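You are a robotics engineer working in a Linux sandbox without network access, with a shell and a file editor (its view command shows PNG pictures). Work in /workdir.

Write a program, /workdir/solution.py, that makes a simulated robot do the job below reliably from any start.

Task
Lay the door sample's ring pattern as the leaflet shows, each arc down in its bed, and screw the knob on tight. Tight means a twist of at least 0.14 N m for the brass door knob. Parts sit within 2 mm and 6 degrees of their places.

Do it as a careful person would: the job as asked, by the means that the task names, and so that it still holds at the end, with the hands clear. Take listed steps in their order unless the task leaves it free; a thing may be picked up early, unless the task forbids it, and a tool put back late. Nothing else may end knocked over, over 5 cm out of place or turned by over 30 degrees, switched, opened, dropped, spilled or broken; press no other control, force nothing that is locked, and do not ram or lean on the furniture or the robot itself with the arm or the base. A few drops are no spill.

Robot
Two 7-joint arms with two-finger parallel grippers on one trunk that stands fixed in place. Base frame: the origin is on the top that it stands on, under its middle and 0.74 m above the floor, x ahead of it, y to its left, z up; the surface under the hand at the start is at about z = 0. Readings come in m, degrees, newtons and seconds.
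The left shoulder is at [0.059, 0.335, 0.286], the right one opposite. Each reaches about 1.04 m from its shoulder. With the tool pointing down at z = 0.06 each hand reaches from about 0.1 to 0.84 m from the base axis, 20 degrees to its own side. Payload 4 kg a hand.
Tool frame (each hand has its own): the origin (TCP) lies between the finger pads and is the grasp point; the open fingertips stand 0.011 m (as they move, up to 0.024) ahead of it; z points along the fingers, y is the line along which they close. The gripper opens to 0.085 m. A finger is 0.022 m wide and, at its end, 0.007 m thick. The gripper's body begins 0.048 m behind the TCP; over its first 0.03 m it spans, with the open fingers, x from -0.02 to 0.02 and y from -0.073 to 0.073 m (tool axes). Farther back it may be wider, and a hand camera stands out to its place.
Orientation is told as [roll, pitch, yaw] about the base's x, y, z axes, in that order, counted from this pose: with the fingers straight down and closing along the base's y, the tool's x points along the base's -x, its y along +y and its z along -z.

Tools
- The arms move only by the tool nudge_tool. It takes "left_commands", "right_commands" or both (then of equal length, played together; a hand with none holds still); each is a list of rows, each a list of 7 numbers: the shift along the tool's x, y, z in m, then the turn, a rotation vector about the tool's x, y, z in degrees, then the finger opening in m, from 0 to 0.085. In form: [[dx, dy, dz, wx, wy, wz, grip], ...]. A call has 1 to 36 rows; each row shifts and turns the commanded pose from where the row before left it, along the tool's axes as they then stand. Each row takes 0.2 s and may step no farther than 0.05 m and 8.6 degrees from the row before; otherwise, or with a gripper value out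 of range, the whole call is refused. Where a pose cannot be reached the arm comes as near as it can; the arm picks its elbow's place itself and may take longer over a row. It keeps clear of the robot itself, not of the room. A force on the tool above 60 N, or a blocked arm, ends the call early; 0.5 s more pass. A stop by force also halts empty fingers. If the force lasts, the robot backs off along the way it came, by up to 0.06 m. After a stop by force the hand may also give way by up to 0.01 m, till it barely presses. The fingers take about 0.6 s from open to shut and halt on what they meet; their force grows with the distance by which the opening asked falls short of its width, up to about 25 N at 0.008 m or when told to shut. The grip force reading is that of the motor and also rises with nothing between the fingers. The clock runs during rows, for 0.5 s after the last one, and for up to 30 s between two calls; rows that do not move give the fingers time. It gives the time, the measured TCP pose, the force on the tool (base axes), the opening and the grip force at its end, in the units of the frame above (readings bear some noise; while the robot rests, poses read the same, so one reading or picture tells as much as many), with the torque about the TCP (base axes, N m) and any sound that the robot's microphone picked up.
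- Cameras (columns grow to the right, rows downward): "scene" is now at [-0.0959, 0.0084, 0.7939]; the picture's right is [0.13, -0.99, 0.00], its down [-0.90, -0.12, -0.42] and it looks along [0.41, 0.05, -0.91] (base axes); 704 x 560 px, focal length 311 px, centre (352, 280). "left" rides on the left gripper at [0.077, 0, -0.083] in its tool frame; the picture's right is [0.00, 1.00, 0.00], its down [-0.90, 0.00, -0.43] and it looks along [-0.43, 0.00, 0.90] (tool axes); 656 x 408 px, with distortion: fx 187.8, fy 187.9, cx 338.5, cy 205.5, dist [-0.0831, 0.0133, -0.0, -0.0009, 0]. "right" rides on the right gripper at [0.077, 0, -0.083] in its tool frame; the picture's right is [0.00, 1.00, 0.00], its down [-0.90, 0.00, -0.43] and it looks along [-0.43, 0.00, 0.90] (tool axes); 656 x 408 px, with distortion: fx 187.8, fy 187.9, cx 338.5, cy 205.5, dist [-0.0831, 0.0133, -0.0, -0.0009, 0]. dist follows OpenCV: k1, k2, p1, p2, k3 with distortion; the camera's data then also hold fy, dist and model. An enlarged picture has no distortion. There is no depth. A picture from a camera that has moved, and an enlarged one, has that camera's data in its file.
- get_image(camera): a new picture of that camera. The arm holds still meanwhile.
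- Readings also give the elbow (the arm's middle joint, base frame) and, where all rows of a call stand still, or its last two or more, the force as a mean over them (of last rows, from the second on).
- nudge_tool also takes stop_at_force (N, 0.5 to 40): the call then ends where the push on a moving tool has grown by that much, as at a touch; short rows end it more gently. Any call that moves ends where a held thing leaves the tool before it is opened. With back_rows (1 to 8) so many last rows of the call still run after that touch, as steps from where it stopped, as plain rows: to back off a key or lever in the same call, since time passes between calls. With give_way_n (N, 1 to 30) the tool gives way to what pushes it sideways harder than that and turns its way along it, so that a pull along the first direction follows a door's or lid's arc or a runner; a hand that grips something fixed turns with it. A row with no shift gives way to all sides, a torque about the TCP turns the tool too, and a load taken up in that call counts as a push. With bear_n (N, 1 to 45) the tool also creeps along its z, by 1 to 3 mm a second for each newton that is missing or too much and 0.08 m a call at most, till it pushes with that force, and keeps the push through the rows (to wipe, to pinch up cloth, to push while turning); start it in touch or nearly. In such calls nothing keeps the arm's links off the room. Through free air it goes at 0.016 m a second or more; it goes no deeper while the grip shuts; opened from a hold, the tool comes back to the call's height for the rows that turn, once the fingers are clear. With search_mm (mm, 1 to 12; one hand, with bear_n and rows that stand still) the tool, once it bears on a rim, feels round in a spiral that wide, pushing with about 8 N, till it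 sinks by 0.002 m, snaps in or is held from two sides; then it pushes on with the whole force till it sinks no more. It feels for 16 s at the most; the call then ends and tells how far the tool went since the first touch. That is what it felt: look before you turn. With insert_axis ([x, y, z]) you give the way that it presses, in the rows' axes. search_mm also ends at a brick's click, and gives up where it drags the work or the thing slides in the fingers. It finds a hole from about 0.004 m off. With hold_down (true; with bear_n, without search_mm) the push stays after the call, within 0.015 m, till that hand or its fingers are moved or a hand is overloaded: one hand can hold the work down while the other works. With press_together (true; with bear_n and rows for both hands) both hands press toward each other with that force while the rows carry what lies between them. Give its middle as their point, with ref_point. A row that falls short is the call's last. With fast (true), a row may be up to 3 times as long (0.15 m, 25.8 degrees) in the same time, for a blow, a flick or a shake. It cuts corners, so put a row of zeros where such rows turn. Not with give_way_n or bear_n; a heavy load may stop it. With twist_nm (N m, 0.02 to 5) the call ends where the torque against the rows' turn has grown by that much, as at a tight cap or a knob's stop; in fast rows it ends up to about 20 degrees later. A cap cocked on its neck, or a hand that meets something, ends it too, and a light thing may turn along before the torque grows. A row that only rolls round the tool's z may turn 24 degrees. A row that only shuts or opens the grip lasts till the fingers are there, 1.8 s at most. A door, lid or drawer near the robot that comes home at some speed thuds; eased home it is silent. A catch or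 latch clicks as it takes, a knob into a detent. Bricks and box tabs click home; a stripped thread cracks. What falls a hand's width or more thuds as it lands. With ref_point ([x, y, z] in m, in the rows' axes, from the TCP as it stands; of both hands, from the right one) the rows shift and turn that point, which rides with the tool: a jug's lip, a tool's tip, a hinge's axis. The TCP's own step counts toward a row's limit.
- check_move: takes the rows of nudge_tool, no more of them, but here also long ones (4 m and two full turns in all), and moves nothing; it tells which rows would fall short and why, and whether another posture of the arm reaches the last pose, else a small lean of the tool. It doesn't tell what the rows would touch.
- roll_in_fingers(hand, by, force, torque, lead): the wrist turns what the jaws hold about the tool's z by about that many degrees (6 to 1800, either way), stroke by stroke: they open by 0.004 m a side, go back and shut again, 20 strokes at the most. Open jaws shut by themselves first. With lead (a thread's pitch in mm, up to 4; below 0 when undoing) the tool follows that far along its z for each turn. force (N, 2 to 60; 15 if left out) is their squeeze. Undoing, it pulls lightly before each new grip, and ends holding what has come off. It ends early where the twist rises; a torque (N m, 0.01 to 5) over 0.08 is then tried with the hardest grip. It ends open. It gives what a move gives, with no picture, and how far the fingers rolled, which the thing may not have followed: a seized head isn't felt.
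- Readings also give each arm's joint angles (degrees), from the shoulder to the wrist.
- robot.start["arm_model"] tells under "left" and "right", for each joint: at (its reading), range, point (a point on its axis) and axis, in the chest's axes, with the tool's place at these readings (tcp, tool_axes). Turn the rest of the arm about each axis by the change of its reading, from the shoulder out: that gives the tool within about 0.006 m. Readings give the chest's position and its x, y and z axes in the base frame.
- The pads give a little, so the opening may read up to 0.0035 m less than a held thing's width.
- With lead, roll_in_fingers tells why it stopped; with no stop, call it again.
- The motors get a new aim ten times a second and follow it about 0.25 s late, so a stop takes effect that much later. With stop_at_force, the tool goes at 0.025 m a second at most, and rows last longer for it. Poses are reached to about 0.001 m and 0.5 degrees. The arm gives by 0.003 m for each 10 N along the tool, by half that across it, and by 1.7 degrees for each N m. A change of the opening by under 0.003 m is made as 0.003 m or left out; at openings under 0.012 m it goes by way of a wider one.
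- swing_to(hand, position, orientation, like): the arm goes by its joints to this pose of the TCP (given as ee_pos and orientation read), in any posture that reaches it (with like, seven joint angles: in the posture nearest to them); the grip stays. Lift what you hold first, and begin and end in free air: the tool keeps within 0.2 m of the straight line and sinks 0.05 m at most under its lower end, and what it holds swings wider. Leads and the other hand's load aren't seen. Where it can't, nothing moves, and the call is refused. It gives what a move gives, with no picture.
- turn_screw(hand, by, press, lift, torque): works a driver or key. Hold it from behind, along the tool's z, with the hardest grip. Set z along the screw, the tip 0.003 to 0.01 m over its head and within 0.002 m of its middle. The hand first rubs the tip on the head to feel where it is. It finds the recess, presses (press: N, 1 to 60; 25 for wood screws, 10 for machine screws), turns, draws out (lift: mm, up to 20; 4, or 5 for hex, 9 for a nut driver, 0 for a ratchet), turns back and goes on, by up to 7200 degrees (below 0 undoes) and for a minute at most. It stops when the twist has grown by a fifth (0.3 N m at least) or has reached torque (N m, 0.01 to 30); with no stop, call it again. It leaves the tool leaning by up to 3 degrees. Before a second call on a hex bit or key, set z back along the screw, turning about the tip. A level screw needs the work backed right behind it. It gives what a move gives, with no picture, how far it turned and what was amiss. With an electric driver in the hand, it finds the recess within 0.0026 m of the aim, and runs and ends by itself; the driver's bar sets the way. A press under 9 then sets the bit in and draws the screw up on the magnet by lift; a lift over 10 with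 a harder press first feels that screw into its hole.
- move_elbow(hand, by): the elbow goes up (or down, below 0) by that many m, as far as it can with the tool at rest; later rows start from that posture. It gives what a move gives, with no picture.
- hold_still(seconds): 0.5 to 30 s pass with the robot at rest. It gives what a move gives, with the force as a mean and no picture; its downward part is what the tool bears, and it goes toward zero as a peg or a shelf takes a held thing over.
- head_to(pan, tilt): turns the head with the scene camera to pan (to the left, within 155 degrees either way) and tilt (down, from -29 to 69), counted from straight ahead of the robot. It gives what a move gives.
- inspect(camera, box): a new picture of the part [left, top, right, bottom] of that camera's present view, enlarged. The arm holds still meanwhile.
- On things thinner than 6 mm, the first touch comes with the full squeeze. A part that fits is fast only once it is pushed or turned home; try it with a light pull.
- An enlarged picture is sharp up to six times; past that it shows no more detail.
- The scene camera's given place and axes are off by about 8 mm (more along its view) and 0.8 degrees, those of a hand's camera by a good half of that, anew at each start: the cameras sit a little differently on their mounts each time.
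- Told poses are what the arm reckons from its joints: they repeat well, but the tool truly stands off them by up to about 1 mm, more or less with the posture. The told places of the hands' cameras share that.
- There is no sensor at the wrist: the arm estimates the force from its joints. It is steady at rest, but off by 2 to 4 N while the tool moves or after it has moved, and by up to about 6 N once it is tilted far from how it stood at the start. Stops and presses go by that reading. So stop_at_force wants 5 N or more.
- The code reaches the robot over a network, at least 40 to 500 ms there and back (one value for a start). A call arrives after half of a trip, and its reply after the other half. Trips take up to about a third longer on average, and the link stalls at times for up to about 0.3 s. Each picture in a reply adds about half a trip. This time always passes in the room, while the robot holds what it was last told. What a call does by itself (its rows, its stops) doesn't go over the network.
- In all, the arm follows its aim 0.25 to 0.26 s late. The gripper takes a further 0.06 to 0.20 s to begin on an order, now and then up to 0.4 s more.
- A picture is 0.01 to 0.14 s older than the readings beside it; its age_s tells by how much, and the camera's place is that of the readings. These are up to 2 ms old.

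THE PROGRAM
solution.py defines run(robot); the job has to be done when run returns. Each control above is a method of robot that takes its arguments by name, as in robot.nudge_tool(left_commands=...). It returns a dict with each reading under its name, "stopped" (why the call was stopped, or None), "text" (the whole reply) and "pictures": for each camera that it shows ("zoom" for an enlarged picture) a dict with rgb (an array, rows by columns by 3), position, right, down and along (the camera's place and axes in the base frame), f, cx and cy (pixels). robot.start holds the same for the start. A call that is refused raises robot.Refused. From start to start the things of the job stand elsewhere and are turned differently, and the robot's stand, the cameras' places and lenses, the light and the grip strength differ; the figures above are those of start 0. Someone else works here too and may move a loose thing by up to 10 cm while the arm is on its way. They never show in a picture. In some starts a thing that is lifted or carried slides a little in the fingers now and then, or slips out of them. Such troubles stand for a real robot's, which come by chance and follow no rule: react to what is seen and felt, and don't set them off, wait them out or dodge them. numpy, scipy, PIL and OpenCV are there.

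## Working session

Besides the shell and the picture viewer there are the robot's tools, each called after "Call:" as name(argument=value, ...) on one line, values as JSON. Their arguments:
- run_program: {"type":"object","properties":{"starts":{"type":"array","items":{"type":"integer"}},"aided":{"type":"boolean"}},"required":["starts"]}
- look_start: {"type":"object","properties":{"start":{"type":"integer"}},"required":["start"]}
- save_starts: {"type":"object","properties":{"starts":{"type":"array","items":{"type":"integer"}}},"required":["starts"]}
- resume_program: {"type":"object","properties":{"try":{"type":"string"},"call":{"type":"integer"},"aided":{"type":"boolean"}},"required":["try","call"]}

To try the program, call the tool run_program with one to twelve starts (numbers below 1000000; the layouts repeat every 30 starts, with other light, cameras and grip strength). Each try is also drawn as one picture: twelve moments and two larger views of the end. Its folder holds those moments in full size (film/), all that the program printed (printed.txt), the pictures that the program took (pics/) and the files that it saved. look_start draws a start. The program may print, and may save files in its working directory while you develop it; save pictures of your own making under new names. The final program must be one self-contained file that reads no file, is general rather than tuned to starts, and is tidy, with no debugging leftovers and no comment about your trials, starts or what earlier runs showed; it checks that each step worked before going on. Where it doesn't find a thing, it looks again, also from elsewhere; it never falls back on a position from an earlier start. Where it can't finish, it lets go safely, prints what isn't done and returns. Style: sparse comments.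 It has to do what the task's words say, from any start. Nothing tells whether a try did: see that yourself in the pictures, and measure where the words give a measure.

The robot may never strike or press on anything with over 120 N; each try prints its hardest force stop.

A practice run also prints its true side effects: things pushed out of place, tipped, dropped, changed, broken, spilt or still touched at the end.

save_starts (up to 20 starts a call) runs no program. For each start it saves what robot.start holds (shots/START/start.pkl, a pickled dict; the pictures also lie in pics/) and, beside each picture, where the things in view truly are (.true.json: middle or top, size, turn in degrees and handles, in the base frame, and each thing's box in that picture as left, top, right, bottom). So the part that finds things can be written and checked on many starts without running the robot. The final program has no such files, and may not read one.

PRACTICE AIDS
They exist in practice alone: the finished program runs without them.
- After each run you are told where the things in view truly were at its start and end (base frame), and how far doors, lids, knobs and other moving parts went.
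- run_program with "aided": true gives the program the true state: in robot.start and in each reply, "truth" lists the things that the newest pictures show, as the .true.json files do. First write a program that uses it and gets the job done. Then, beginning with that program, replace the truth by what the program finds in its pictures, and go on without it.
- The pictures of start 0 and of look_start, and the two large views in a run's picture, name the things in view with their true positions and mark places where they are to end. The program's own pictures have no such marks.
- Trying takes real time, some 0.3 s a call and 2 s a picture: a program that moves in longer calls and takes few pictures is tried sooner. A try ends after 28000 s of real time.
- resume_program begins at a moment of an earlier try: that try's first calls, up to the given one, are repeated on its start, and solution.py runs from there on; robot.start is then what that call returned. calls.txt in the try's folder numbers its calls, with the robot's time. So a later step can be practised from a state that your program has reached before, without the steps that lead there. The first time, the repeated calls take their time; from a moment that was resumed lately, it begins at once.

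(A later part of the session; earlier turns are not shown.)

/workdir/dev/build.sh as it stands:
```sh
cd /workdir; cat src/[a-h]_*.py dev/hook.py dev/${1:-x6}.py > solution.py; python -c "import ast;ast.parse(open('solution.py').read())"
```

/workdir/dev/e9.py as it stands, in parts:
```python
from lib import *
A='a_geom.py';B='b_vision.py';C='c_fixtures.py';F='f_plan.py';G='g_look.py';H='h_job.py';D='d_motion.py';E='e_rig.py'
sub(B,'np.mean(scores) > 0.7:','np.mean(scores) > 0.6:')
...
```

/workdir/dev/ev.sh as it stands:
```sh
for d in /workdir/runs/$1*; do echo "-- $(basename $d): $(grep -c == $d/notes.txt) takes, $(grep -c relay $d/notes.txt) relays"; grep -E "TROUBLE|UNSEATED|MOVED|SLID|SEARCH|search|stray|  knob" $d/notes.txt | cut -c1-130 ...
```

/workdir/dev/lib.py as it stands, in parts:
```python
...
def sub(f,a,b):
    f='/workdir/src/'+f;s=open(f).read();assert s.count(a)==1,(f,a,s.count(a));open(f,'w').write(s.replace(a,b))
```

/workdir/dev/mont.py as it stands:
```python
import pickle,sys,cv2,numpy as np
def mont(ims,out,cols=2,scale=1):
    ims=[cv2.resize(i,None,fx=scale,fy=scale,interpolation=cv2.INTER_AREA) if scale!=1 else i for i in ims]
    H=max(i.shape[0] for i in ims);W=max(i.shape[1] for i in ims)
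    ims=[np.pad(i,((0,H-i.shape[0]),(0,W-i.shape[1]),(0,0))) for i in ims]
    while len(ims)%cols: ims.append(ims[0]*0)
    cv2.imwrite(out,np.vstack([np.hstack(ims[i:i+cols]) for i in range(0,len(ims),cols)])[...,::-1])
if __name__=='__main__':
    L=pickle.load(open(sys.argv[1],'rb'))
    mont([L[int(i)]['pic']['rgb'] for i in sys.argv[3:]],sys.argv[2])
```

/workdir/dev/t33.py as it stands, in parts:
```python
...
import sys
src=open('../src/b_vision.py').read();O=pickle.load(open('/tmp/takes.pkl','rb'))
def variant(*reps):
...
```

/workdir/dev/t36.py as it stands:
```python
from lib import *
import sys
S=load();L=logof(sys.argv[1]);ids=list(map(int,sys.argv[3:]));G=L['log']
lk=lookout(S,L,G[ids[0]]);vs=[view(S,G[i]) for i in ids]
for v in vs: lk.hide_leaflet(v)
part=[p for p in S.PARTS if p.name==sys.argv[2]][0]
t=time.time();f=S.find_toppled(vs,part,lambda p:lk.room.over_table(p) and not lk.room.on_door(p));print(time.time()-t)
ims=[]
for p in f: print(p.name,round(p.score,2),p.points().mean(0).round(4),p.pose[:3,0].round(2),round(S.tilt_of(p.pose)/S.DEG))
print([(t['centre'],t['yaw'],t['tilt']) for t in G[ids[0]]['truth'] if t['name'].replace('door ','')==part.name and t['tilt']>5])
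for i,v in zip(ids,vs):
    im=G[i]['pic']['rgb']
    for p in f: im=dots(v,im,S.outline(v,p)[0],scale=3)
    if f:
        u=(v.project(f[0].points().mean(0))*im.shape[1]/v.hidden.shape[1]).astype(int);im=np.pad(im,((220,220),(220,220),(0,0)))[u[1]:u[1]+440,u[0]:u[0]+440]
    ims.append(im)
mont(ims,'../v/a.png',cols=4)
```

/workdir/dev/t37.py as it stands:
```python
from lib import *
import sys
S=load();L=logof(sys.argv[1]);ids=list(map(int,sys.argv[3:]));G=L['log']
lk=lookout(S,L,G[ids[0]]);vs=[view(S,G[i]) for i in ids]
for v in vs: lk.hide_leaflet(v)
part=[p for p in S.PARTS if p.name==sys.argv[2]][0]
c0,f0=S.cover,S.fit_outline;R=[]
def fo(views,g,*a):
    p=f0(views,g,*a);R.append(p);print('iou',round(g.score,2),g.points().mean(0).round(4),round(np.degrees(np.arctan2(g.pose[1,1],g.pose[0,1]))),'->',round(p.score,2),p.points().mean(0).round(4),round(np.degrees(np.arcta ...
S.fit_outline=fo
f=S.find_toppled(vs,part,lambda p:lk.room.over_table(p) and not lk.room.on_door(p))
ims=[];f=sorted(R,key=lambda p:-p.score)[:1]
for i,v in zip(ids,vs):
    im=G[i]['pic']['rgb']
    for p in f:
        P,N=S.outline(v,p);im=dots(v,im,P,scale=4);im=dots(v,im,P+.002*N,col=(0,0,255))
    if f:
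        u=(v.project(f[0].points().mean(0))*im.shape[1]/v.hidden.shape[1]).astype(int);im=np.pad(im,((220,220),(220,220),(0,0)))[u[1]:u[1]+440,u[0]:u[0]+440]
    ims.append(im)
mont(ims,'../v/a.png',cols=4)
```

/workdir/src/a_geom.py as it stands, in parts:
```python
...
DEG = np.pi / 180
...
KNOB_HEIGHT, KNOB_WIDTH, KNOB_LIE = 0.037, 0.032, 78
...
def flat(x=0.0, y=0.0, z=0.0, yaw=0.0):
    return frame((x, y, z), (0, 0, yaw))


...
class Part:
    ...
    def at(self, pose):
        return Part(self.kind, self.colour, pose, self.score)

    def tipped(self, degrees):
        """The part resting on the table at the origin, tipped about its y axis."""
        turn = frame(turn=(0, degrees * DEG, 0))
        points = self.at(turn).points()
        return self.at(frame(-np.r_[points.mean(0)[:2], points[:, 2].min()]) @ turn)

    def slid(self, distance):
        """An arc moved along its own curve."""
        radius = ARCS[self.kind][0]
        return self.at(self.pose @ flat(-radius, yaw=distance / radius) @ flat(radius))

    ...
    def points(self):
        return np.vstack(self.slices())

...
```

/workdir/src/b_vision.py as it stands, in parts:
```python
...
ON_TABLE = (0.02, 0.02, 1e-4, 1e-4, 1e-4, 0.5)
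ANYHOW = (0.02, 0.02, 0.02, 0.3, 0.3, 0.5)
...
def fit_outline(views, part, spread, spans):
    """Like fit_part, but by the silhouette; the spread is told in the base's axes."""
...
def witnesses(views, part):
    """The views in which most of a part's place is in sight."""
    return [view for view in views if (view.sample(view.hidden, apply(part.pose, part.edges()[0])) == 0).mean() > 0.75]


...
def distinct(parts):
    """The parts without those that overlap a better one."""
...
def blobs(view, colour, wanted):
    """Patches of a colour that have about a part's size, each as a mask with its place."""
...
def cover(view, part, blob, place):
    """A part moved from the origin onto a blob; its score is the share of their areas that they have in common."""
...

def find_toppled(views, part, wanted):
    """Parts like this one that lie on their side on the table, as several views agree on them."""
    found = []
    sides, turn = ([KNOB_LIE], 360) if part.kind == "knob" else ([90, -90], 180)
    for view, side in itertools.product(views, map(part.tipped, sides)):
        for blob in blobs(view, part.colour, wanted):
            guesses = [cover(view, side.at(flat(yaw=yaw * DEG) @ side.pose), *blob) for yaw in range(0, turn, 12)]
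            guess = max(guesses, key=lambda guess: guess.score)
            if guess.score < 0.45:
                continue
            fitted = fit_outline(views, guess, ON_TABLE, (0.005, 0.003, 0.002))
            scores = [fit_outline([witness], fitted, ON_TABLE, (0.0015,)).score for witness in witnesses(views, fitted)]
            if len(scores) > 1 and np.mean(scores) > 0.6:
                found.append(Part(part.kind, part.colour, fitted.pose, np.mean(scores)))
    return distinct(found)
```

```bash
cd /workdir/dev && python - <<'EOF'
from lib import *
sub('b_vision.py','fitted = fit_outline(views, guess, ON_TABLE, (0.005, 0.003, 0.002))','fitted = fit_outline(views, guess, ANYHOW, (0.008, 0.005, 0.003, 0.002))')
EOF
python t37.py 021 "gold middle arc" 42 43 44 45; cp ../v/a.png ../v/b.png; python t37.py 021 "teal outer arc" 80 81 82 83;  python - <<'EOF'
import cv2,numpy as np
a,b=cv2.imread('/workdir/v/a.png'),cv2.imread('/workdir/v/b.png');cv2.imwrite('/workdir/v/a.png',np.vstack([b,a]))
EOF
```

```text
iou 0.86 [ 0.4836 -0.3471  0.0138] 90 -> 0.77 [ 0.4838 -0.3463  0.0122] 89 [-0.99 -0.1  -0.  ]
iou 0.77 [ 0.4838 -0.3463  0.0122] 89 -> 0.88 [ 0.4837 -0.3465  0.0122] 89 [-0.99 -0.1  -0.  ]
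iou 0.77 [ 0.4838 -0.3463  0.0122] 89 -> 0.83 [ 0.4839 -0.3465  0.0122] 89 [-0.99 -0.1  -0.  ]
iou 0.77 [ 0.4838 -0.3463  0.0122] 89 -> 0.81 [ 0.4838 -0.346   0.0122] 89 [-0.99 -0.1  -0.  ]
iou 0.77 [ 0.4838 -0.3463  0.0122] 89 -> 0.81 [ 0.4839 -0.346   0.0122] 89 [-0.99 -0.1  -0.  ]
iou 0.57 [ 0.4563 -0.2147  0.0138] 138 -> 0.26 [ 0.4566 -0.2135  0.0139] 134 [-0.98 -0.19  0.05]
iou 0.26 [ 0.4566 -0.2135  0.0139] 134 -> 0.38 [ 0.4568 -0.2136  0.0139] 134 [-0.98 -0.19  0.05]
iou 0.26 [ 0.4566 -0.2135  0.0139] 134 -> 0.0 [ 0.4568 -0.2133  0.0139] 134 [-0.98 -0.19  0.05]
iou 0.26 [ 0.4566 -0.2135  0.0139] 134 -> 0.0 [ 0.4567 -0.2135  0.0139] 134 [-0.98 -0.19  0.05]
iou 0.72 [ 0.4847 -0.3494  0.0173] 90 -> 0.3 [ 0.4835 -0.3462  0.0182] 90 [ 0.96 -0.02  0.29]
iou 0.3 [ 0.4835 -0.3462  0.0182] 90 -> 0.39 [ 0.4835 -0.3463  0.0182] 90 [ 0.96 -0.02  0.29]
iou 0.3 [ 0.4835 -0.3462  0.0182] 90 -> 0.0 [ 0.4832 -0.3463  0.0182] 89 [ 0.96 -0.02  0.29]
iou 0.3 [ 0.4835 -0.3462  0.0182] 90 -> 0.0 [ 0.4833 -0.3462  0.0182] 90 [ 0.96 -0.02  0.29]
iou 0.3 [ 0.4835 -0.3462  0.0182] 90 -> 0.44 [ 0.4837 -0.3457  0.0182] 90 [ 0.96 -0.02  0.29]
iou 0.58 [ 0.4533 -0.2118  0.0173] 138 -> 0.22 [ 0.4542 -0.2098  0.0144] 137 [1.   0.02 0.05]
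iou 0.22 [ 0.4542 -0.2098  0.0144] 137 -> 0.0 [ 0.456  -0.2118  0.0144] 137 [1.   0.02 0.05]
iou 0.22 [ 0.4542 -0.2098  0.0144] 137 -> 0.0 [ 0.4544 -0.2104  0.0144] 138 [1.   0.02 0.05]
iou 0.22 [ 0.4542 -0.2098  0.0144] 137 -> 0.0 [ 0.4538 -0.2094  0.0144] 138 [1.   0.02 0.05]
iou 0.22 [ 0.4542 -0.2098  0.0144] 137 -> 0.0 [ 0.454  -0.2098  0.0144] 137 [1.   0.02 0.05]
iou 0.54 [ 0.4476 -0.211   0.0138] 162 -> 0.11 [ 0.4509 -0.2127  0.0142] 159 [-0.96  0.01  0.27]
iou 0.11 [ 0.4509 -0.2127  0.0142] 159 -> 0.0 [ 0.4514 -0.2128  0.0142] 160 [-0.96  0.01  0.27]
iou 0.11 [ 0.4509 -0.2127  0.0142] 159 -> 0.0 [ 0.4506 -0.2118  0.0142] 159 [-0.96  0.01  0.27]
iou 0.89 [ 0.4839 -0.3476  0.0138] 90 -> 0.77 [ 0.4838 -0.3463  0.0122] 89 [-0.99 -0.11 -0.01]
iou 0.77 [ 0.4838 -0.3463  0.0122] 89 -> 0.93 [ 0.4837 -0.3465  0.0122] 90 [-0.99 -0.11 -0.01]
iou 0.77 [ 0.4838 -0.3463  0.0122] 89 -> 0.75 [ 0.4838 -0.3465  0.0122] 89 [-0.99 -0.11 -0.01]
iou 0.77 [ 0.4838 -0.3463  0.0122] 89 -> 0.76 [ 0.4838 -0.3461  0.0122] 89 [-0.99 -0.11 -0.01]
iou 0.77 [ 0.4838 -0.3463  0.0122] 89 -> 0.81 [ 0.4838 -0.346   0.0122] 89 [-0.99 -0.11 -0.01]
iou 0.76 [ 0.4408 -0.211   0.0173] 150 -> 0.21 [ 0.4384 -0.2103  0.0182] 148 [ 0.98 -0.09 -0.15]
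iou 0.21 [ 0.4384 -0.2103  0.0182] 148 -> 0.0 [ 0.4388 -0.21    0.0182] 147 [ 0.98 -0.09 -0.15]
iou 0.21 [ 0.4384 -0.2103  0.0182] 148 -> 0.0 [ 0.4383 -0.2104  0.0182] 148 [ 0.98 -0.09 -0.15]
iou 0.21 [ 0.4384 -0.2103  0.0182] 148 -> 0.0 [ 0.4388 -0.2105  0.0182] 147 [ 0.98 -0.09 -0.15]
iou 0.7 [ 0.4828 -0.3486  0.0173] 90 -> 0.32 [ 0.4837 -0.3461  0.0177] 89 [ 0.97 -0.04  0.24]
iou 0.32 [ 0.4837 -0.3461  0.0177] 89 -> 0.44 [ 0.4838 -0.3463  0.0177] 89 [ 0.97 -0.04  0.24]
iou 0.32 [ 0.4837 -0.3461  0.0177] 89 -> 0.0 [ 0.4836 -0.3462  0.0177] 89 [ 0.97 -0.04  0.24]
iou 0.32 [ 0.4837 -0.3461  0.0177] 89 -> 0.0 [ 0.4837 -0.3455  0.0177] 88 [ 0.97 -0.04  0.24]
iou 0.32 [ 0.4837 -0.3461  0.0177] 89 -> 0.4 [ 0.484  -0.3454  0.0177] 89 [ 0.97 -0.04  0.24]
iou 0.88 [ 0.484  -0.348   0.0138] 90 -> 0.76 [ 0.4838 -0.3463  0.0122] 89 [-0.99 -0.1  -0.01]
iou 0.76 [ 0.4838 -0.3463  0.0122] 89 -> 0.92 [ 0.4837 -0.3466  0.0122] 90 [-0.99 -0.1  -0.01]
iou 0.76 [ 0.4838 -0.3463  0.0122] 89 -> 0.71 [ 0.4838 -0.3465  0.0122] 89 [-0.99 -0.1  -0.01]
iou 0.76 [ 0.4838 -0.3463  0.0122] 89 -> 0.74 [ 0.4838 -0.346   0.0122] 89 [-0.99 -0.1  -0.01]
iou 0.76 [ 0.4838 -0.3463  0.0122] 89 -> 0.86 [ 0.4838 -0.3459  0.0122] 89 [-0.99 -0.1  -0.01]
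iou 0.53 [ 0.4412 -0.2133  0.0138] 138 -> 0.12 [ 0.4373 -0.2099  0.0169] 142 [-0.99  0.14 -0.03]
iou 0.12 [ 0.4373 -0.2099  0.0169] 142 -> 0.0 [ 0.4349 -0.2125  0.0169] 147 [-0.99  0.14 -0.03]
iou 0.12 [ 0.4373 -0.2099  0.0169] 142 -> 0.0 [ 0.4372 -0.2101  0.0169] 142 [-0.99  0.14 -0.03]
iou 0.12 [ 0.4373 -0.2099  0.0169] 142 -> 0.0 [ 0.4376 -0.2103  0.0169] 143 [-0.99  0.14 -0.03]
iou 0.12 [ 0.4373 -0.2099  0.0169] 142 -> 0.0 [ 0.4375 -0.21    0.0169] 142 [-0.99  0.14 -0.03]
iou 0.68 [ 0.4829 -0.3475  0.0173] 90 -> 0.29 [ 0.4835 -0.3463  0.0188] 90 [ 0.95 -0.01  0.31]
iou 0.29 [ 0.4835 -0.3463  0.0188] 90 -> 0.44 [ 0.4834 -0.3463  0.0188] 90 [ 0.95 -0.01  0.31]
iou 0.29 [ 0.4835 -0.3463  0.0188] 90 -> 0.0 [ 0.4833 -0.3463  0.0188] 89 [ 0.95 -0.01  0.31]
iou 0.29 [ 0.4835 -0.3463  0.0188] 90 -> 0.0 [ 0.4835 -0.3463  0.0188] 90 [ 0.95 -0.01  0.31]
iou 0.29 [ 0.4835 -0.3463  0.0188] 90 -> 0.44 [ 0.4838 -0.3467  0.0188] 90 [ 0.95 -0.01  0.31]
iou 0.84 [ 0.4386 -0.2164  0.0173] 150 -> 0.3 [ 0.4388 -0.2127  0.0126] 149 [1.   0.02 0.08]
iou 0.3 [ 0.4388 -0.2127  0.0126] 149 -> 0.0 [ 0.4382 -0.2123  0.0126] 149 [1.   0.02 0.08]
iou 0.3 [ 0.4388 -0.2127  0.0126] 149 -> 0.53 [ 0.439  -0.2127  0.0126] 149 [1.   0.02 0.08]
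iou 0.3 [ 0.4388 -0.2127  0.0126] 149 -> 0.0 [ 0.4391 -0.2128  0.0126] 149 [1.   0.02 0.08]
iou 0.57 [ 0.4427 -0.1366  0.0138] -174 -> 0.37 [ 0.4442 -0.1322  0.0108] 176 [-0.78 -0.12  0.61]
iou 0.37 [ 0.4442 -0.1322  0.0108] 176 -> 0.62 [ 0.4448 -0.1328  0.0108] 175 [-0.78 -0.12  0.61]
iou 0.49 [ 0.4442 -0.2143  0.0138] 150 -> 0.18 [ 0.4457 -0.2136  0.0119] 150 [-0.95 -0.08  0.29]
iou 0.18 [ 0.4457 -0.2136  0.0119] 150 -> 0.0 [ 0.4465 -0.2145  0.0119] 149 [-0.95 -0.08  0.29]
iou 0.18 [ 0.4457 -0.2136  0.0119] 150 -> 0.0 [ 0.4462 -0.2141  0.0119] 150 [-0.95 -0.08  0.29]
iou 0.18 [ 0.4457 -0.2136  0.0119] 150 -> 0.0 [ 0.4456 -0.2135  0.0119] 150 [-0.95 -0.08  0.29]
iou 0.83 [ 0.4838 -0.3479  0.0138] 90 -> 0.76 [ 0.4838 -0.3463  0.0122] 89 [-0.99 -0.11 -0.01]
iou 0.76 [ 0.4838 -0.3463  0.0122] 89 -> 0.89 [ 0.4836 -0.3465  0.0122] 90 [-0.99 -0.11 -0.01]
iou 0.76 [ 0.4838 -0.3463  0.0122] 89 -> 0.76 [ 0.4838 -0.3464  0.0122] 89 [-0.99 -0.11 -0.01]
iou 0.76 [ 0.4838 -0.3463  0.0122] 89 -> 0.78 [ 0.4838 -0.3461  0.0122] 89 [-0.99 -0.11 -0.01]
iou 0.76 [ 0.4838 -0.3463  0.0122] 89 -> 0.82 [ 0.4838 -0.346   0.0122] 89 [-0.99 -0.11 -0.01]
iou 0.5 [ 0.4403 -0.1431  0.0173] -174 -> 0.49 [ 0.4408 -0.1356  0.0143] -180 [ 0.79 -0.   -0.62]
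iou 0.49 [ 0.4408 -0.1356  0.0143] -180 -> 0.59 [ 0.4399 -0.1356  0.0143] 180 [ 0.79 -0.   -0.62]
iou 0.49 [ 0.4408 -0.1356  0.0143] -180 -> 0.0 [ 0.4407 -0.1358  0.0143] -180 [ 0.79 -0.   -0.62]
iou 0.78 [ 0.44   -0.214   0.0173] 150 -> 0.25 [ 0.4374 -0.2081  0.0099] 149 [ 0.98 -0.08  0.18]
iou 0.25 [ 0.4374 -0.2081  0.0099] 149 -> 0.0 [ 0.4377 -0.2081  0.0099] 149 [ 0.98 -0.08  0.18]
iou 0.25 [ 0.4374 -0.2081  0.0099] 149 -> 0.42 [ 0.4373 -0.2081  0.0099] 149 [ 0.98 -0.08  0.18]
iou 0.25 [ 0.4374 -0.2081  0.0099] 149 -> 0.0 [ 0.4371 -0.2078  0.0099] 149 [ 0.98 -0.08  0.18]
iou 0.71 [ 0.4848 -0.3455  0.0173] 90 -> 0.33 [ 0.4836 -0.3467  0.0185] 90 [ 1.    0.01 -0.04]
iou 0.33 [ 0.4836 -0.3467  0.0185] 90 -> 0.0 [ 0.4837 -0.3468  0.0185] 91 [ 1.    0.01 -0.04]
iou 0.33 [ 0.4836 -0.3467  0.0185] 90 -> 0.35 [ 0.4836 -0.3465  0.0185] 91 [ 1.    0.01 -0.04]
iou 0.33 [ 0.4836 -0.3467  0.0185] 90 -> 0.39 [ 0.4836 -0.3465  0.0185] 90 [ 1.    0.01 -0.04]
iou 0.33 [ 0.4836 -0.3467  0.0185] 90 -> 0.38 [ 0.4837 -0.3468  0.0185] 90 [ 1.    0.01 -0.04]
iou 0.47 [ 0.2849 -0.1222  0.0173] 150 -> 0.46 [ 0.3062 -0.1466  0.0321] 150 [1.   0.01 0.03]
iou 0.46 [ 0.3062 -0.1466  0.0321] 150 -> 0.0 [ 0.3061 -0.1467  0.0321] 149 [1.   0.01 0.03]
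iou 0.73 [0.3491 0.4255 0.0171] 90 -> 0.41 [0.3494 0.4228 0.019 ] 89 [-0.98  0.13 -0.14]
iou 0.41 [0.3494 0.4228 0.019 ] 89 -> 0.35 [0.3494 0.4227 0.0189] 89 [-0.98  0.13 -0.14]
iou 0.41 [0.3494 0.4228 0.019 ] 89 -> 0.58 [0.3494 0.4228 0.0189] 89 [-0.98  0.13 -0.14]
iou 0.41 [0.3494 0.4228 0.019 ] 89 -> 0.44 [0.3496 0.4225 0.019 ] 89 [-0.98  0.13 -0.14]
iou 0.41 [0.3494 0.4228 0.019 ] 89 -> 0.42 [0.3494 0.4227 0.0189] 89 [-0.98  0.13 -0.14]
iou 0.55 [0.351  0.4181 0.0236] 90 -> 0.27 [0.3514 0.4214 0.0192] 88 [ 1.   -0.02 -0.06]
iou 0.27 [0.3514 0.4214 0.0192] 88 -> 0.0 [0.3515 0.4224 0.0192] 88 [ 1.   -0.02 -0.06]
iou 0.27 [0.3514 0.4214 0.0192] 88 -> 0.0 [0.3512 0.4229 0.0192] 88 [ 1.   -0.02 -0.06]
iou 0.27 [0.3514 0.4214 0.0192] 88 -> 0.0 [0.351  0.4216 0.0192] 88 [ 1.   -0.02 -0.06]
iou 0.27 [0.3514 0.4214 0.0192] 88 -> 0.0 [0.3515 0.4211 0.0192] 88 [ 1.   -0.02 -0.06]
iou 0.69 [0.3513 0.4269 0.0171] 90 -> 0.77 [0.3507 0.4222 0.0162] 89 [-1.   0.1 -0. ]
iou 0.77 [0.3507 0.4222 0.0162] 89 -> 0.86 [0.3503 0.4222 0.0162] 89 [-1.   0.1 -0. ]
iou 0.77 [0.3507 0.4222 0.0162] 89 -> 0.93 [0.3505 0.4222 0.0162] 89 [-1.   0.1 -0. ]
iou 0.77 [0.3507 0.4222 0.0162] 89 -> 0.89 [0.351  0.4222 0.0162] 89 [-1.   0.1 -0. ]
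iou 0.77 [0.3507 0.4222 0.0162] 89 -> 0.94 [0.3509 0.4223 0.0161] 89 [-1.   0.1 -0. ]
iou 0.48 [0.3487 0.4209 0.0236] 90 -> 0.26 [0.3496 0.421  0.0194] 89 [ 0.99  0.01 -0.15]
iou 0.26 [0.3496 0.421  0.0194] 89 -> 0.0 [0.3498 0.4216 0.0194] 89 [ 0.99  0.01 -0.15]
iou 0.26 [0.3496 0.421  0.0194] 89 -> 0.0 [0.3494 0.4194 0.0194] 89 [ 0.99  0.01 -0.15]
iou 0.26 [0.3496 0.421  0.0194] 89 -> 0.35 [0.3495 0.4211 0.0194] 89 [ 0.99  0.01 -0.15]
iou 0.26 [0.3496 0.421  0.0194] 89 -> 0.0 [0.3497 0.4207 0.0194] 89 [ 0.99  0.01 -0.15]
iou 0.65 [0.4759 0.263  0.0236] 90 -> 0.31 [0.4796 0.2615 0.0223] 90 [ 0.99  0.01 -0.12]
iou 0.31 [0.4796 0.2615 0.0223] 90 -> 0.0 [0.4799 0.2609 0.0223] 91 [ 0.99  0.01 -0.12]
iou 0.71 [0.353  0.4237 0.0171] 90 -> 0.37 [0.3524 0.4218 0.0205] 90 [-1.    0.03  0.06]
iou 0.37 [0.3524 0.4218 0.0205] 90 -> 0.54 [0.3521 0.4208 0.0205] 90 [-1.    0.03  0.06]
iou 0.37 [0.3524 0.4218 0.0205] 90 -> 0.35 [0.3523 0.421  0.0205] 90 [-1.    0.03  0.06]
iou 0.37 [0.3524 0.4218 0.0205] 90 -> 0.0 [0.3525 0.4219 0.0205] 90 [-1.    0.03  0.06]
iou 0.37 [0.3524 0.4218 0.0205] 90 -> 0.71 [0.3526 0.4223 0.0205] 90 [-1.    0.03  0.06]
iou 0.47 [0.3503 0.4305 0.0236] 90 -> 0.19 [0.3509 0.4307 0.0185] 90 [ 1.    0.01 -0.02]
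iou 0.19 [0.3509 0.4307 0.0185] 90 -> 0.0 [0.3507 0.4298 0.0185] 90 [ 1.    0.01 -0.02]
iou 0.19 [0.3509 0.4307 0.0185] 90 -> 0.0 [0.3506 0.4307 0.0185] 89 [ 1.    0.01 -0.02]
iou 0.19 [0.3509 0.4307 0.0185] 90 -> 0.0 [0.3508 0.4304 0.0185] 89 [ 1.    0.01 -0.02]
iou 0.19 [0.3509 0.4307 0.0185] 90 -> 0.0 [0.3513 0.4309 0.0185] 89 [ 1.    0.01 -0.02]
iou 0.71 [0.3485 0.4416 0.0171] 90 -> 0.25 [0.3493 0.4404 0.0241] 90 [-0.99  0.08 -0.07]
iou 0.25 [0.3493 0.4404 0.0241] 90 -> 0.35 [0.3495 0.4406 0.0241] 89 [-0.99  0.08 -0.07]
iou 0.25 [0.3493 0.4404 0.0241] 90 -> 0.0 [0.3491 0.4398 0.0241] 90 [-0.99  0.08 -0.07]
iou 0.25 [0.3493 0.4404 0.0241] 90 -> 0.0 [0.3498 0.4399 0.0241] 90 [-0.99  0.08 -0.07]
iou 0.25 [0.3493 0.4404 0.0241] 90 -> 0.0 [0.3496 0.4401 0.0241] 90 [-0.99  0.08 -0.07]
iou 0.59 [0.3517 0.4406 0.0236] 90 -> 0.21 [0.3515 0.4412 0.023 ] 91 [1.   0.04 0.08]
iou 0.21 [0.3515 0.4412 0.023 ] 91 -> 0.0 [0.3514 0.4425 0.023 ] 91 [1.   0.04 0.08]
iou 0.21 [0.3515 0.4412 0.023 ] 91 -> 0.0 [0.3508 0.4419 0.023 ] 91 [1.   0.04 0.08]
iou 0.21 [0.3515 0.4412 0.023 ] 91 -> 0.0 [0.351  0.4428 0.023 ] 91 [1.   0.04 0.08]
iou 0.21 [0.3515 0.4412 0.023 ] 91 -> 0.0 [0.3516 0.441  0.023 ] 91 [1.   0.04 0.08]
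```

View /workdir/v/a.png

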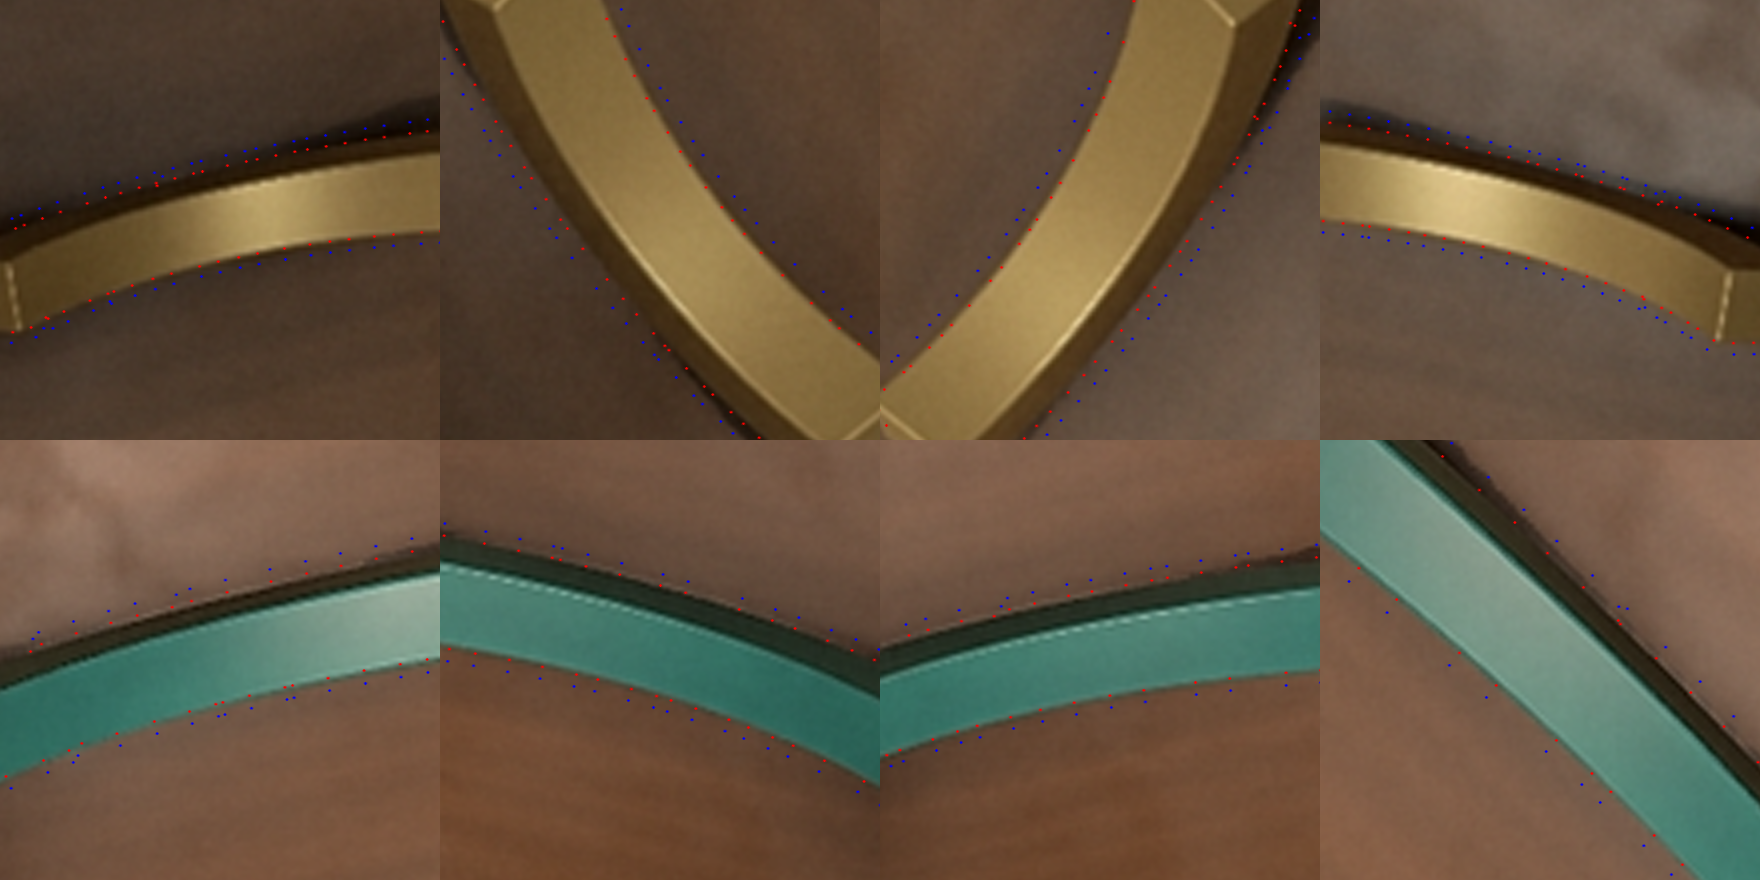

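```bash
cd /workdir/dev && python - <<'EOF'
from lib import *
s=open('../src/b_vision.py').read();i=s.index('def find_toppled')
open('../src/b_vision.py','w').write(s[:i]+'''def find_toppled(views, part, wanted):
    """Parts like this one that lie on their side on the table, as several views agree on them."""
    if part.kind == "knob":
        stances, turn = [part.tipped(KNOB_LIE)], 360
    else:
        stances, turn = [part.tipped(90).slid(roll * part.length) for roll in (0, 0.08, -0.08)] + [part.tipped(-90)], 180
    found = []
    for view, stance in itertools.product(views, stances):
        for blob in blobs(view, part.colour, wanted):
            guesses = [cover(view, stance.at(flat(yaw=yaw * DEG) @ stance.pose), *blob) for yaw in range(0, turn, 12)]
            guess = max(guesses, key=lambda guess: guess.score)
            if guess.score < 0.45:
                continue
            fitted = fit_outline(views, guess, ANYHOW, (0.008, 0.005, 0.003, 0.002))
            scores = [fit_outline([witness], fitted, ON_TABLE, (0.0015,)).score for witness in witnesses(views, fitted)]
            foot = fitted.points()[:, 2].min()
            if len(scores) > 1 and np.mean(scores) > 0.62 and abs(foot) < 0.005 and fitted.toppled:
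                found.append(Part(part.kind, part.colour, flat(z=-foot) @ fitted.pose, np.mean(scores)))
    return distinct(found)
''')
EOF
sed -i 's/for v in vs: lk.hide_leaflet(v)/for v in vs: lk.hide_known(v)/' t36.py
python t36.py 021 "gold middle arc" 42 43 44 45; python t36.py 021 "teal outer arc" 80 81 82 83; python t36.py 021 "teal outer arc" 91 92 93 94; python t36.py 021 "teal inner arc" 17 18 19 20;  python t36.py 019_start9 "cream corner arc" 119 120 121 122; python t36.py 020 "cream corner arc" 45 46 47 48; python t36.py 020 "brass knob" 70 71
```

```text
1.2381956577301025
gold middle arc 0.83 [ 0.4838 -0.3463  0.0141] [-0.01 -0.11 -0.99] 90
[([0.483, -0.346, 0.016], 89.0, 90)]
1.2018775939941406
teal outer arc 0.91 [0.3507 0.4222 0.0175] [-0.   0.1 -1. ] 90
[([0.35, 0.421, 0.02], 89.0, 90)]
1.2276690006256104
teal outer arc 0.91 [0.3503 0.4221 0.0176] [ 0.    0.1  -0.99] 90
[([0.35, 0.421, 0.02], 89.0, 90)]
1.1618130207061768
teal inner arc 0.88 [ 0.5953 -0.3922  0.0191] [-0.06 -0.08 -1.  ] 89
[([0.594, -0.392, 0.02], 44.0, 90)]
1.4135351181030273
cream corner arc 0.84 [0.4665 0.2096 0.0103] [-0.09  0.05 -0.99] 89
[([0.467, 0.21, 0.01], -18.0, 90)]
1.3071486949920654
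cream corner arc 0.88 [0.202  0.1836 0.0109] [ 0.05 -0.02  1.  ] 87
[([0.201, 0.183, 0.01], 45.0, 90)]
0.14170622825622559
brass knob 0.74 [ 0.1646 -0.3412  0.016 ] [ 0.24  0.21 -0.95] 72
[([0.165, -0.34, 0.014], 147.0, 77)]
```

View /workdir/v/a.png

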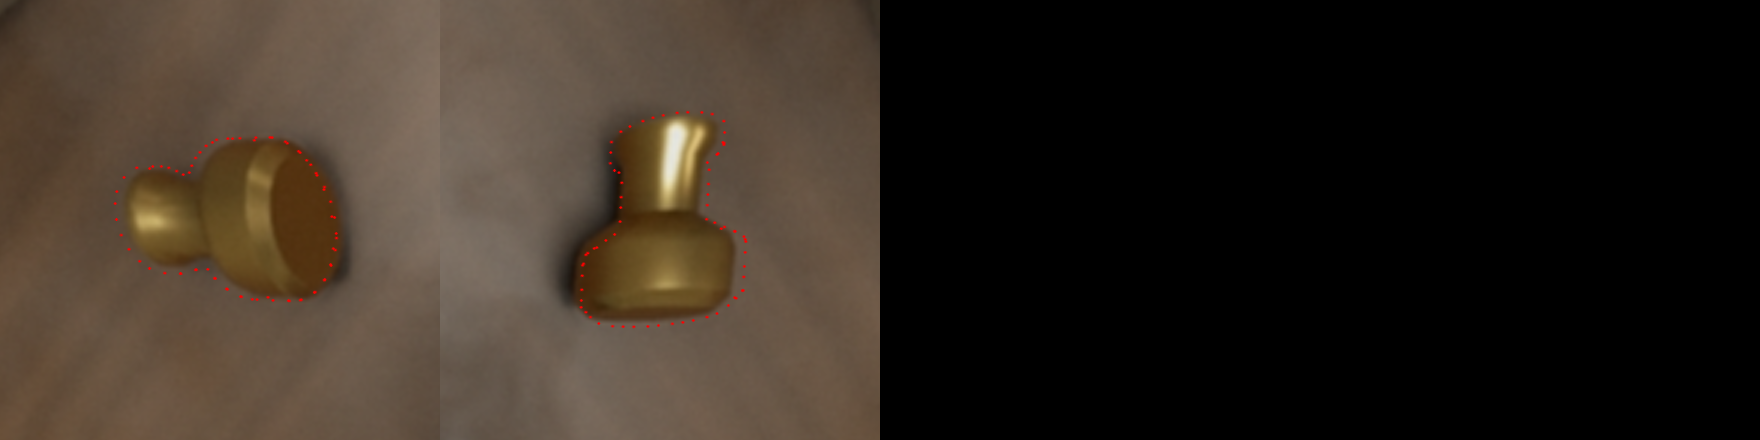

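```bash
cd /workdir/dev && python - <<'EOF'
from lib import *
B='b_vision.py'
sub(B,'stances, turn = [part.tipped(KNOB_LIE)], 360','stances, turn, spread = [part.tipped(KNOB_LIE)], 360, ON_TABLE')
sub(B,'''        stances, turn = [part.tipped(90).slid(roll * part.length) for roll in (0, 0.08, -0.08)] + [part.tipped(-90)], 180
''','''        rockers = [part.tipped(90).slid(roll * part.length) for roll in (0, 0.08, -0.08)]
        stances, turn, spread = rockers + [part.tipped(-90)], 180, ANYHOW
''')
sub(B,'fit_outline(views, guess, ANYHOW, (0.008','fit_outline(views, guess, spread, (0.008')
sub(B,'np.mean(scores) > 0.62','np.mean(scores) > 0.55')
EOF
cd ..; sh dev/build.sh
```

```text
(no output)
```

Call:
run_program(starts=[9,12,13,14], aided=true)

```text
start 9: the program ran to its end; ended at 664 s after 384 calls; force stops 0; side effects: none; picture: runs/022_start9/film.png
truly, at the start (base frame, m): cream inner arc middle [0.188, -0.452, 0.007], turned -82.0 degrees; teal inner arc middle [0.469, -0.583, 0.007], turned 100.0 degrees; gold middle arc middle [0.101, -0.128, 0.007], turned 82.0 degrees; cream middle arc middle [0.278, -0.372, 0.007], turned 109.0 degrees; gold middle arc middle [0.358, -0.537, 0.007], turned 113.0 degrees; cream middle arc middle [0.431, -0.359, 0.007], turned -140.0 degrees; teal outer arc middle [0.118, 0.018, 0.007], turned 105.0 degrees; gold outer arc middle [0.471, -0.064, 0.007], turned -93.0 degrees; teal outer arc middle [0.623, 0.182, 0.007], turned 53.0 degrees; gold outer arc middle [0.244, 0.344, 0.007], turned 27.0 degrees; cream corner arc middle [0.436, 0.267, 0.007], turned -8.0 degrees; cream corner arc middle [0.345, 0.175, 0.007], turned 132.0 degrees; cream corner arc middle [0.24, 0.054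, 0.007], turned -164.0 degrees; cream corner arc middle [0.162, 0.181, 0.007], turned -24.0 degrees; door sample leaflet middle [0.615, -0.145, 0.133], turned -89.0 degrees
truly, at the end (base frame, m): cream inner arc middle [0.331, -0.15, 0.025], turned -90.0 degrees; teal inner arc middle [0.289, -0.15, 0.025], turned 90.0 degrees; gold middle arc middle [0.269, -0.191, 0.025], turned 135.0 degrees; cream middle arc middle [0.269, -0.109, 0.025], turned 45.0 degrees; gold middle arc middle [0.351, -0.108, 0.025], turned -45.0 degrees; cream middle arc middle [0.351, -0.191, 0.025], turned -135.0 degrees; teal outer arc middle [0.244, -0.206, 0.027], turned 130.0 degrees; gold outer arc middle [0.371, -0.212, 0.025], turned -135.0 degrees; teal outer arc middle [0.372, -0.089, 0.025], turned -45.0 degrees; gold outer arc middle [0.402, 0.105, 0.007], turned -135.0 degrees; cream corner arc middle [0.436, 0.267, 0.007], turned -8.0 degrees; cream corner arc middle [0.345, 0.175, 0.007], turned 132.0 degrees; cream corner arc middle [0.24, 0.054, 0.007], turned -164.0 degrees; cream corner arc middle [0.162, 0.181, 0.007], turned -24.0 degrees
Stopped: the gold outer arc met something over its bed. Not done: lay 1 gold outer arc, lay 4 cream corner arc, screw the knob on tight.

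start 12: the program ran to its end; ended at 966 s after 444 calls; force stops 0; side effects: none; picture: runs/022_start12/film.png
truly, at the start (base frame, m): cream inner arc middle [0.325, -0.398, 0.007], turned -89.0 degrees; teal inner arc middle [0.169, -0.286, 0.007], turned 100.0 degrees; gold middle arc middle [0.148, -0.166, 0.007], turned 121.0 degrees; cream middle arc middle [0.127, -0.044, 0.007], turned -19.0 degrees; gold middle arc middle [0.305, -0.261, 0.007], turned -113.0 degrees; cream middle arc middle [0.416, -0.245, 0.007], turned 54.0 degrees; teal outer arc middle [0.104, 0.191, 0.007], turned -176.0 degrees; gold outer arc middle [0.413, 0.268, 0.007], turned -89.0 degrees; teal outer arc middle [0.57, 0.336, 0.007], turned -166.0 degrees; gold outer arc middle [0.285, 0.227, 0.007], turned -71.0 degrees; cream corner arc middle [0.216, 0.45, 0.007], turned 112.0 degrees; cream corner arc middle [0.181, 0.091, 0.007], turned -87.0 degrees; cream corner arc middle [0.32, 0.368, 0.007], turned 116.0 degrees; cream corner arc middle [0.44, 0.406, 0.007], turned 136.0 degrees; brass door knob middle [0.488, -0.367, 0.019], turned -17.0 degrees; door sample leaflet middle [0.654, 0.038, 0.133], turned -89.0 degrees
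truly, at the end (base frame, m): cream inner arc middle [0.381, 0.0, 0.025], turned -90.0 degrees; teal inner arc middle [0.339, 0.0, 0.025], turned 90.0 degrees; gold middle arc middle [0.319, -0.041, 0.025], turned 135.0 degrees; cream middle arc middle [0.319, 0.042, 0.025], turned 45.0 degrees; gold middle arc middle [0.401, 0.041, 0.025], turned -45.0 degrees; cream middle arc middle [0.401, -0.041, 0.025], turned -135.0 degrees; teal outer arc middle [0.421, 0.062, 0.025], turned -45.0 degrees; gold outer arc middle [0.299, 0.062, 0.025], turned 45.0 degrees; teal outer arc middle [0.299, -0.061, 0.025], turned 135.0 degrees; gold outer arc middle [0.421, -0.061, 0.025], turned -135.0 degrees; cream corner arc middle [0.259, 0.101, 0.025], turned -135.0 degrees; cream corner arc middle [0.461, -0.1, 0.025], turned 45.0 degrees; cream corner arc middle [0.259, -0.1, 0.025], turned -44.0 degrees; cream corner arc middle [0.461, 0.101, 0.025], turned 135.0 degrees; brass door knob middle [0.36, 0.0, 0.037], turned -123.0 degrees

start 13: the program ran to its end; ended at 1072 s after 488 calls; force stops 0; side effects: none; picture: runs/022_start13/film.png
truly, at the start (base frame, m): cream inner arc middle [0.049, -0.099, 0.007], turned -164.0 degrees; teal inner arc middle [0.579, -0.442, 0.007], turned -11.0 degrees; gold middle arc middle [0.32, -0.244, 0.007], turned -67.0 degrees; cream middle arc middle [0.157, -0.171, 0.007], turned 7.0 degrees; gold middle arc middle [0.203, -0.296, 0.007], turned 129.0 degrees; cream middle arc middle [0.365, -0.379, 0.007], turned 172.0 degrees; teal outer arc middle [0.248, 0.216, 0.007], turned -91.0 degrees; gold outer arc middle [0.424, 0.239, 0.007], turned -84.0 degrees; teal outer arc middle [0.577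, 0.423, 0.007], turned -134.0 degrees; gold outer arc middle [0.343, 0.295, 0.007], turned -91.0 degrees; cream corner arc middle [0.088, 0.455, 0.007], turned 70.0 degrees; cream corner arc middle [0.361, 0.538, 0.007], turned -68.0 degrees; cream corner arc middle [0.158, 0.272, 0.007], turned -104.0 degrees; cream corner arc middle [0.198, 0.341, 0.007], turned -84.0 degrees; brass door knob middle [0.527, -0.112, 0.019], turned 67.0 degrees; door sample leaflet middle [0.663, 0.037, 0.133], turned -91.0 degrees
truly, at the end (base frame, m): cream inner arc middle [0.381, 0.0, 0.025], turned -90.0 degrees; teal inner arc middle [0.339, 0.0, 0.025], turned 90.0 degrees; gold middle arc middle [0.401, 0.041, 0.025], turned -45.0 degrees; cream middle arc middle [0.319, 0.041, 0.025], turned 45.0 degrees; gold middle arc middle [0.319, -0.041, 0.025], turned 135.0 degrees; cream middle arc middle [0.401, -0.041, 0.025], turned -135.0 degrees; teal outer arc middle [0.299, -0.062, 0.025], turned 135.0 degrees; gold outer arc middle [0.421, -0.061, 0.025], turned -135.0 degrees; teal outer arc middle [0.421, 0.061, 0.025], turned -45.0 degrees; gold outer arc middle [0.299, 0.061, 0.025], turned 45.0 degrees; cream corner arc middle [0.259, -0.101, 0.025], turned -46.0 degrees; cream corner arc middle [0.461, 0.101, 0.025], turned 136.0 degrees; cream corner arc middle [0.259, 0.1, 0.025], turned -136.0 degrees; cream corner arc middle [0.461, -0.101, 0.025], turned 46.0 degrees; brass door knob middle [0.36, 0.0, 0.037], turned 46.0 degrees

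start 14: the program ran to its end; ended at 1173 s after 482 calls; force stops 0; side effects: none; picture: runs/022_start14/film.png
truly, at the start (base frame, m): cream inner arc middle [0.229, -0.477, 0.007], turned -42.0 degrees; teal inner arc middle [0.48, -0.589, 0.007], turned 180.0 degrees; gold middle arc middle [0.155, -0.322, 0.007], turned 90.0 degrees; cream middle arc middle [0.369, -0.597, 0.007], turned 106.0 degrees; gold middle arc middle [0.332, -0.429, 0.007], turned -80.0 degrees; cream middle arc middle [0.421, -0.475, 0.007], turned 50.0 degrees; teal outer arc middle [0.09, -0.144, 0.007], turned -18.0 degrees; gold outer arc middle [0.402, 0.055, 0.007], turned -87.0 degrees; teal outer arc middle [0.474, 0.07, 0.007], turned -90.0 degrees; gold outer arc middle [0.296, 0.075, 0.007], turned -133.0 degrees; cream corner arc middle [0.148, 0.19, 0.007], turned 19.0 degrees; cream corner arc middle [0.102, 0.033, 0.007], turned -36.0 degrees; cream corner arc middle [0.557, 0.097, 0.007], turned 37.0 degrees; cream corner arc middle [0.317, 0.248, 0.007], turned -127.0 degrees; brass door knob middle [0.047, -0.433, 0.019], turned -106.0 degrees; door sample leaflet middle [0.661, -0.202, 0.133], turned -89.0 degrees
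truly, at the end (base frame, m): cream inner arc middle [0.381, -0.199, 0.025], turned -90.0 degrees; teal inner arc middle [0.339, -0.2, 0.025], turned 90.0 degrees; gold middle arc middle [0.319, -0.241, 0.025], turned 135.0 degrees; cream middle arc middle [0.401, -0.241, 0.025], turned -135.0 degrees; gold middle arc middle [0.401, -0.159, 0.025], turned -45.0 degrees; cream middle arc middle [0.319, -0.159, 0.025], turned 45.0 degrees; teal outer arc middle [0.299, -0.261, 0.025], turned 135.0 degrees; gold outer arc middle [0.421, -0.261, 0.025], turned -135.0 degrees; teal outer arc middle [0.422, -0.139, 0.025], turned -45.0 degrees; gold outer arc middle [0.299, -0.139, 0.025], turned 45.0 degrees; cream corner arc middle [0.461, -0.301, 0.025], turned 45.0 degrees; cream corner arc middle [0.259, -0.099, 0.025], turned -136.0 degrees; cream corner arc middle [0.461, -0.099, 0.025], turned 134.0 degrees; cream corner arc middle [0.259, -0.301, 0.025], turned -44.0 degrees; brass door knob middle [0.36, -0.2, 0.037], turned 131.0 degrees
```

```bash
cd /workdir; sh dev/ev.sh 022 | sed 's/array//g; s/np.float64//g'; cat runs/022*/printed.txt
```

```text
-- 022_start12: 18 takes, 2 relays
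UNSEATED gold outer arc #121|  knob 0.8 0.2 -0.3 0.3 0.3 -0.4 0.0 #140
-- 022_start13: 20 takes, 4 relays
TROUBLE the gold middle arc slipped out 258.1 #48|search gold middle arc #48|stray gold middle arc 0.99 [ 0.2014 -0.2802  0.0128] 1 #51|SLID #89|SLID #90|UNSEATED gold outer arc #131|  knob 0.86 0.1 0.0 0.2 -0.0 -0.2 0.0 #153
-- 022_start14: 21 takes, 4 relays
TROUBLE the fingers met something beside the gold outer arc 441.1 #69|MOVED #71|search teal outer arc #77|  knob 0.84 0.0 -0.0 0.1 -0.0 0.1 -0.0 #149
-- 022_start9: 16 takes, 2 relays
SLID #44|SLID #53|SLID #81|TROUBLE the gold outer arc met something over its bed 484.6 #88|TROUBLE the gold outer arc met something over its bed 519.1 #94|TROUBLE the gold outer arc met something over its bed 564.3 #100|SLID #105|TROUBLE the gold outer arc met something over its bed 609.9 #106|TROUBLE the gold outer arc met something over its bed 644.7 #112
Stopped: the gold outer arc met something over its bed. Not done: lay 1 gold outer arc, lay 4 cream corner arc, screw the knob on tight.
```

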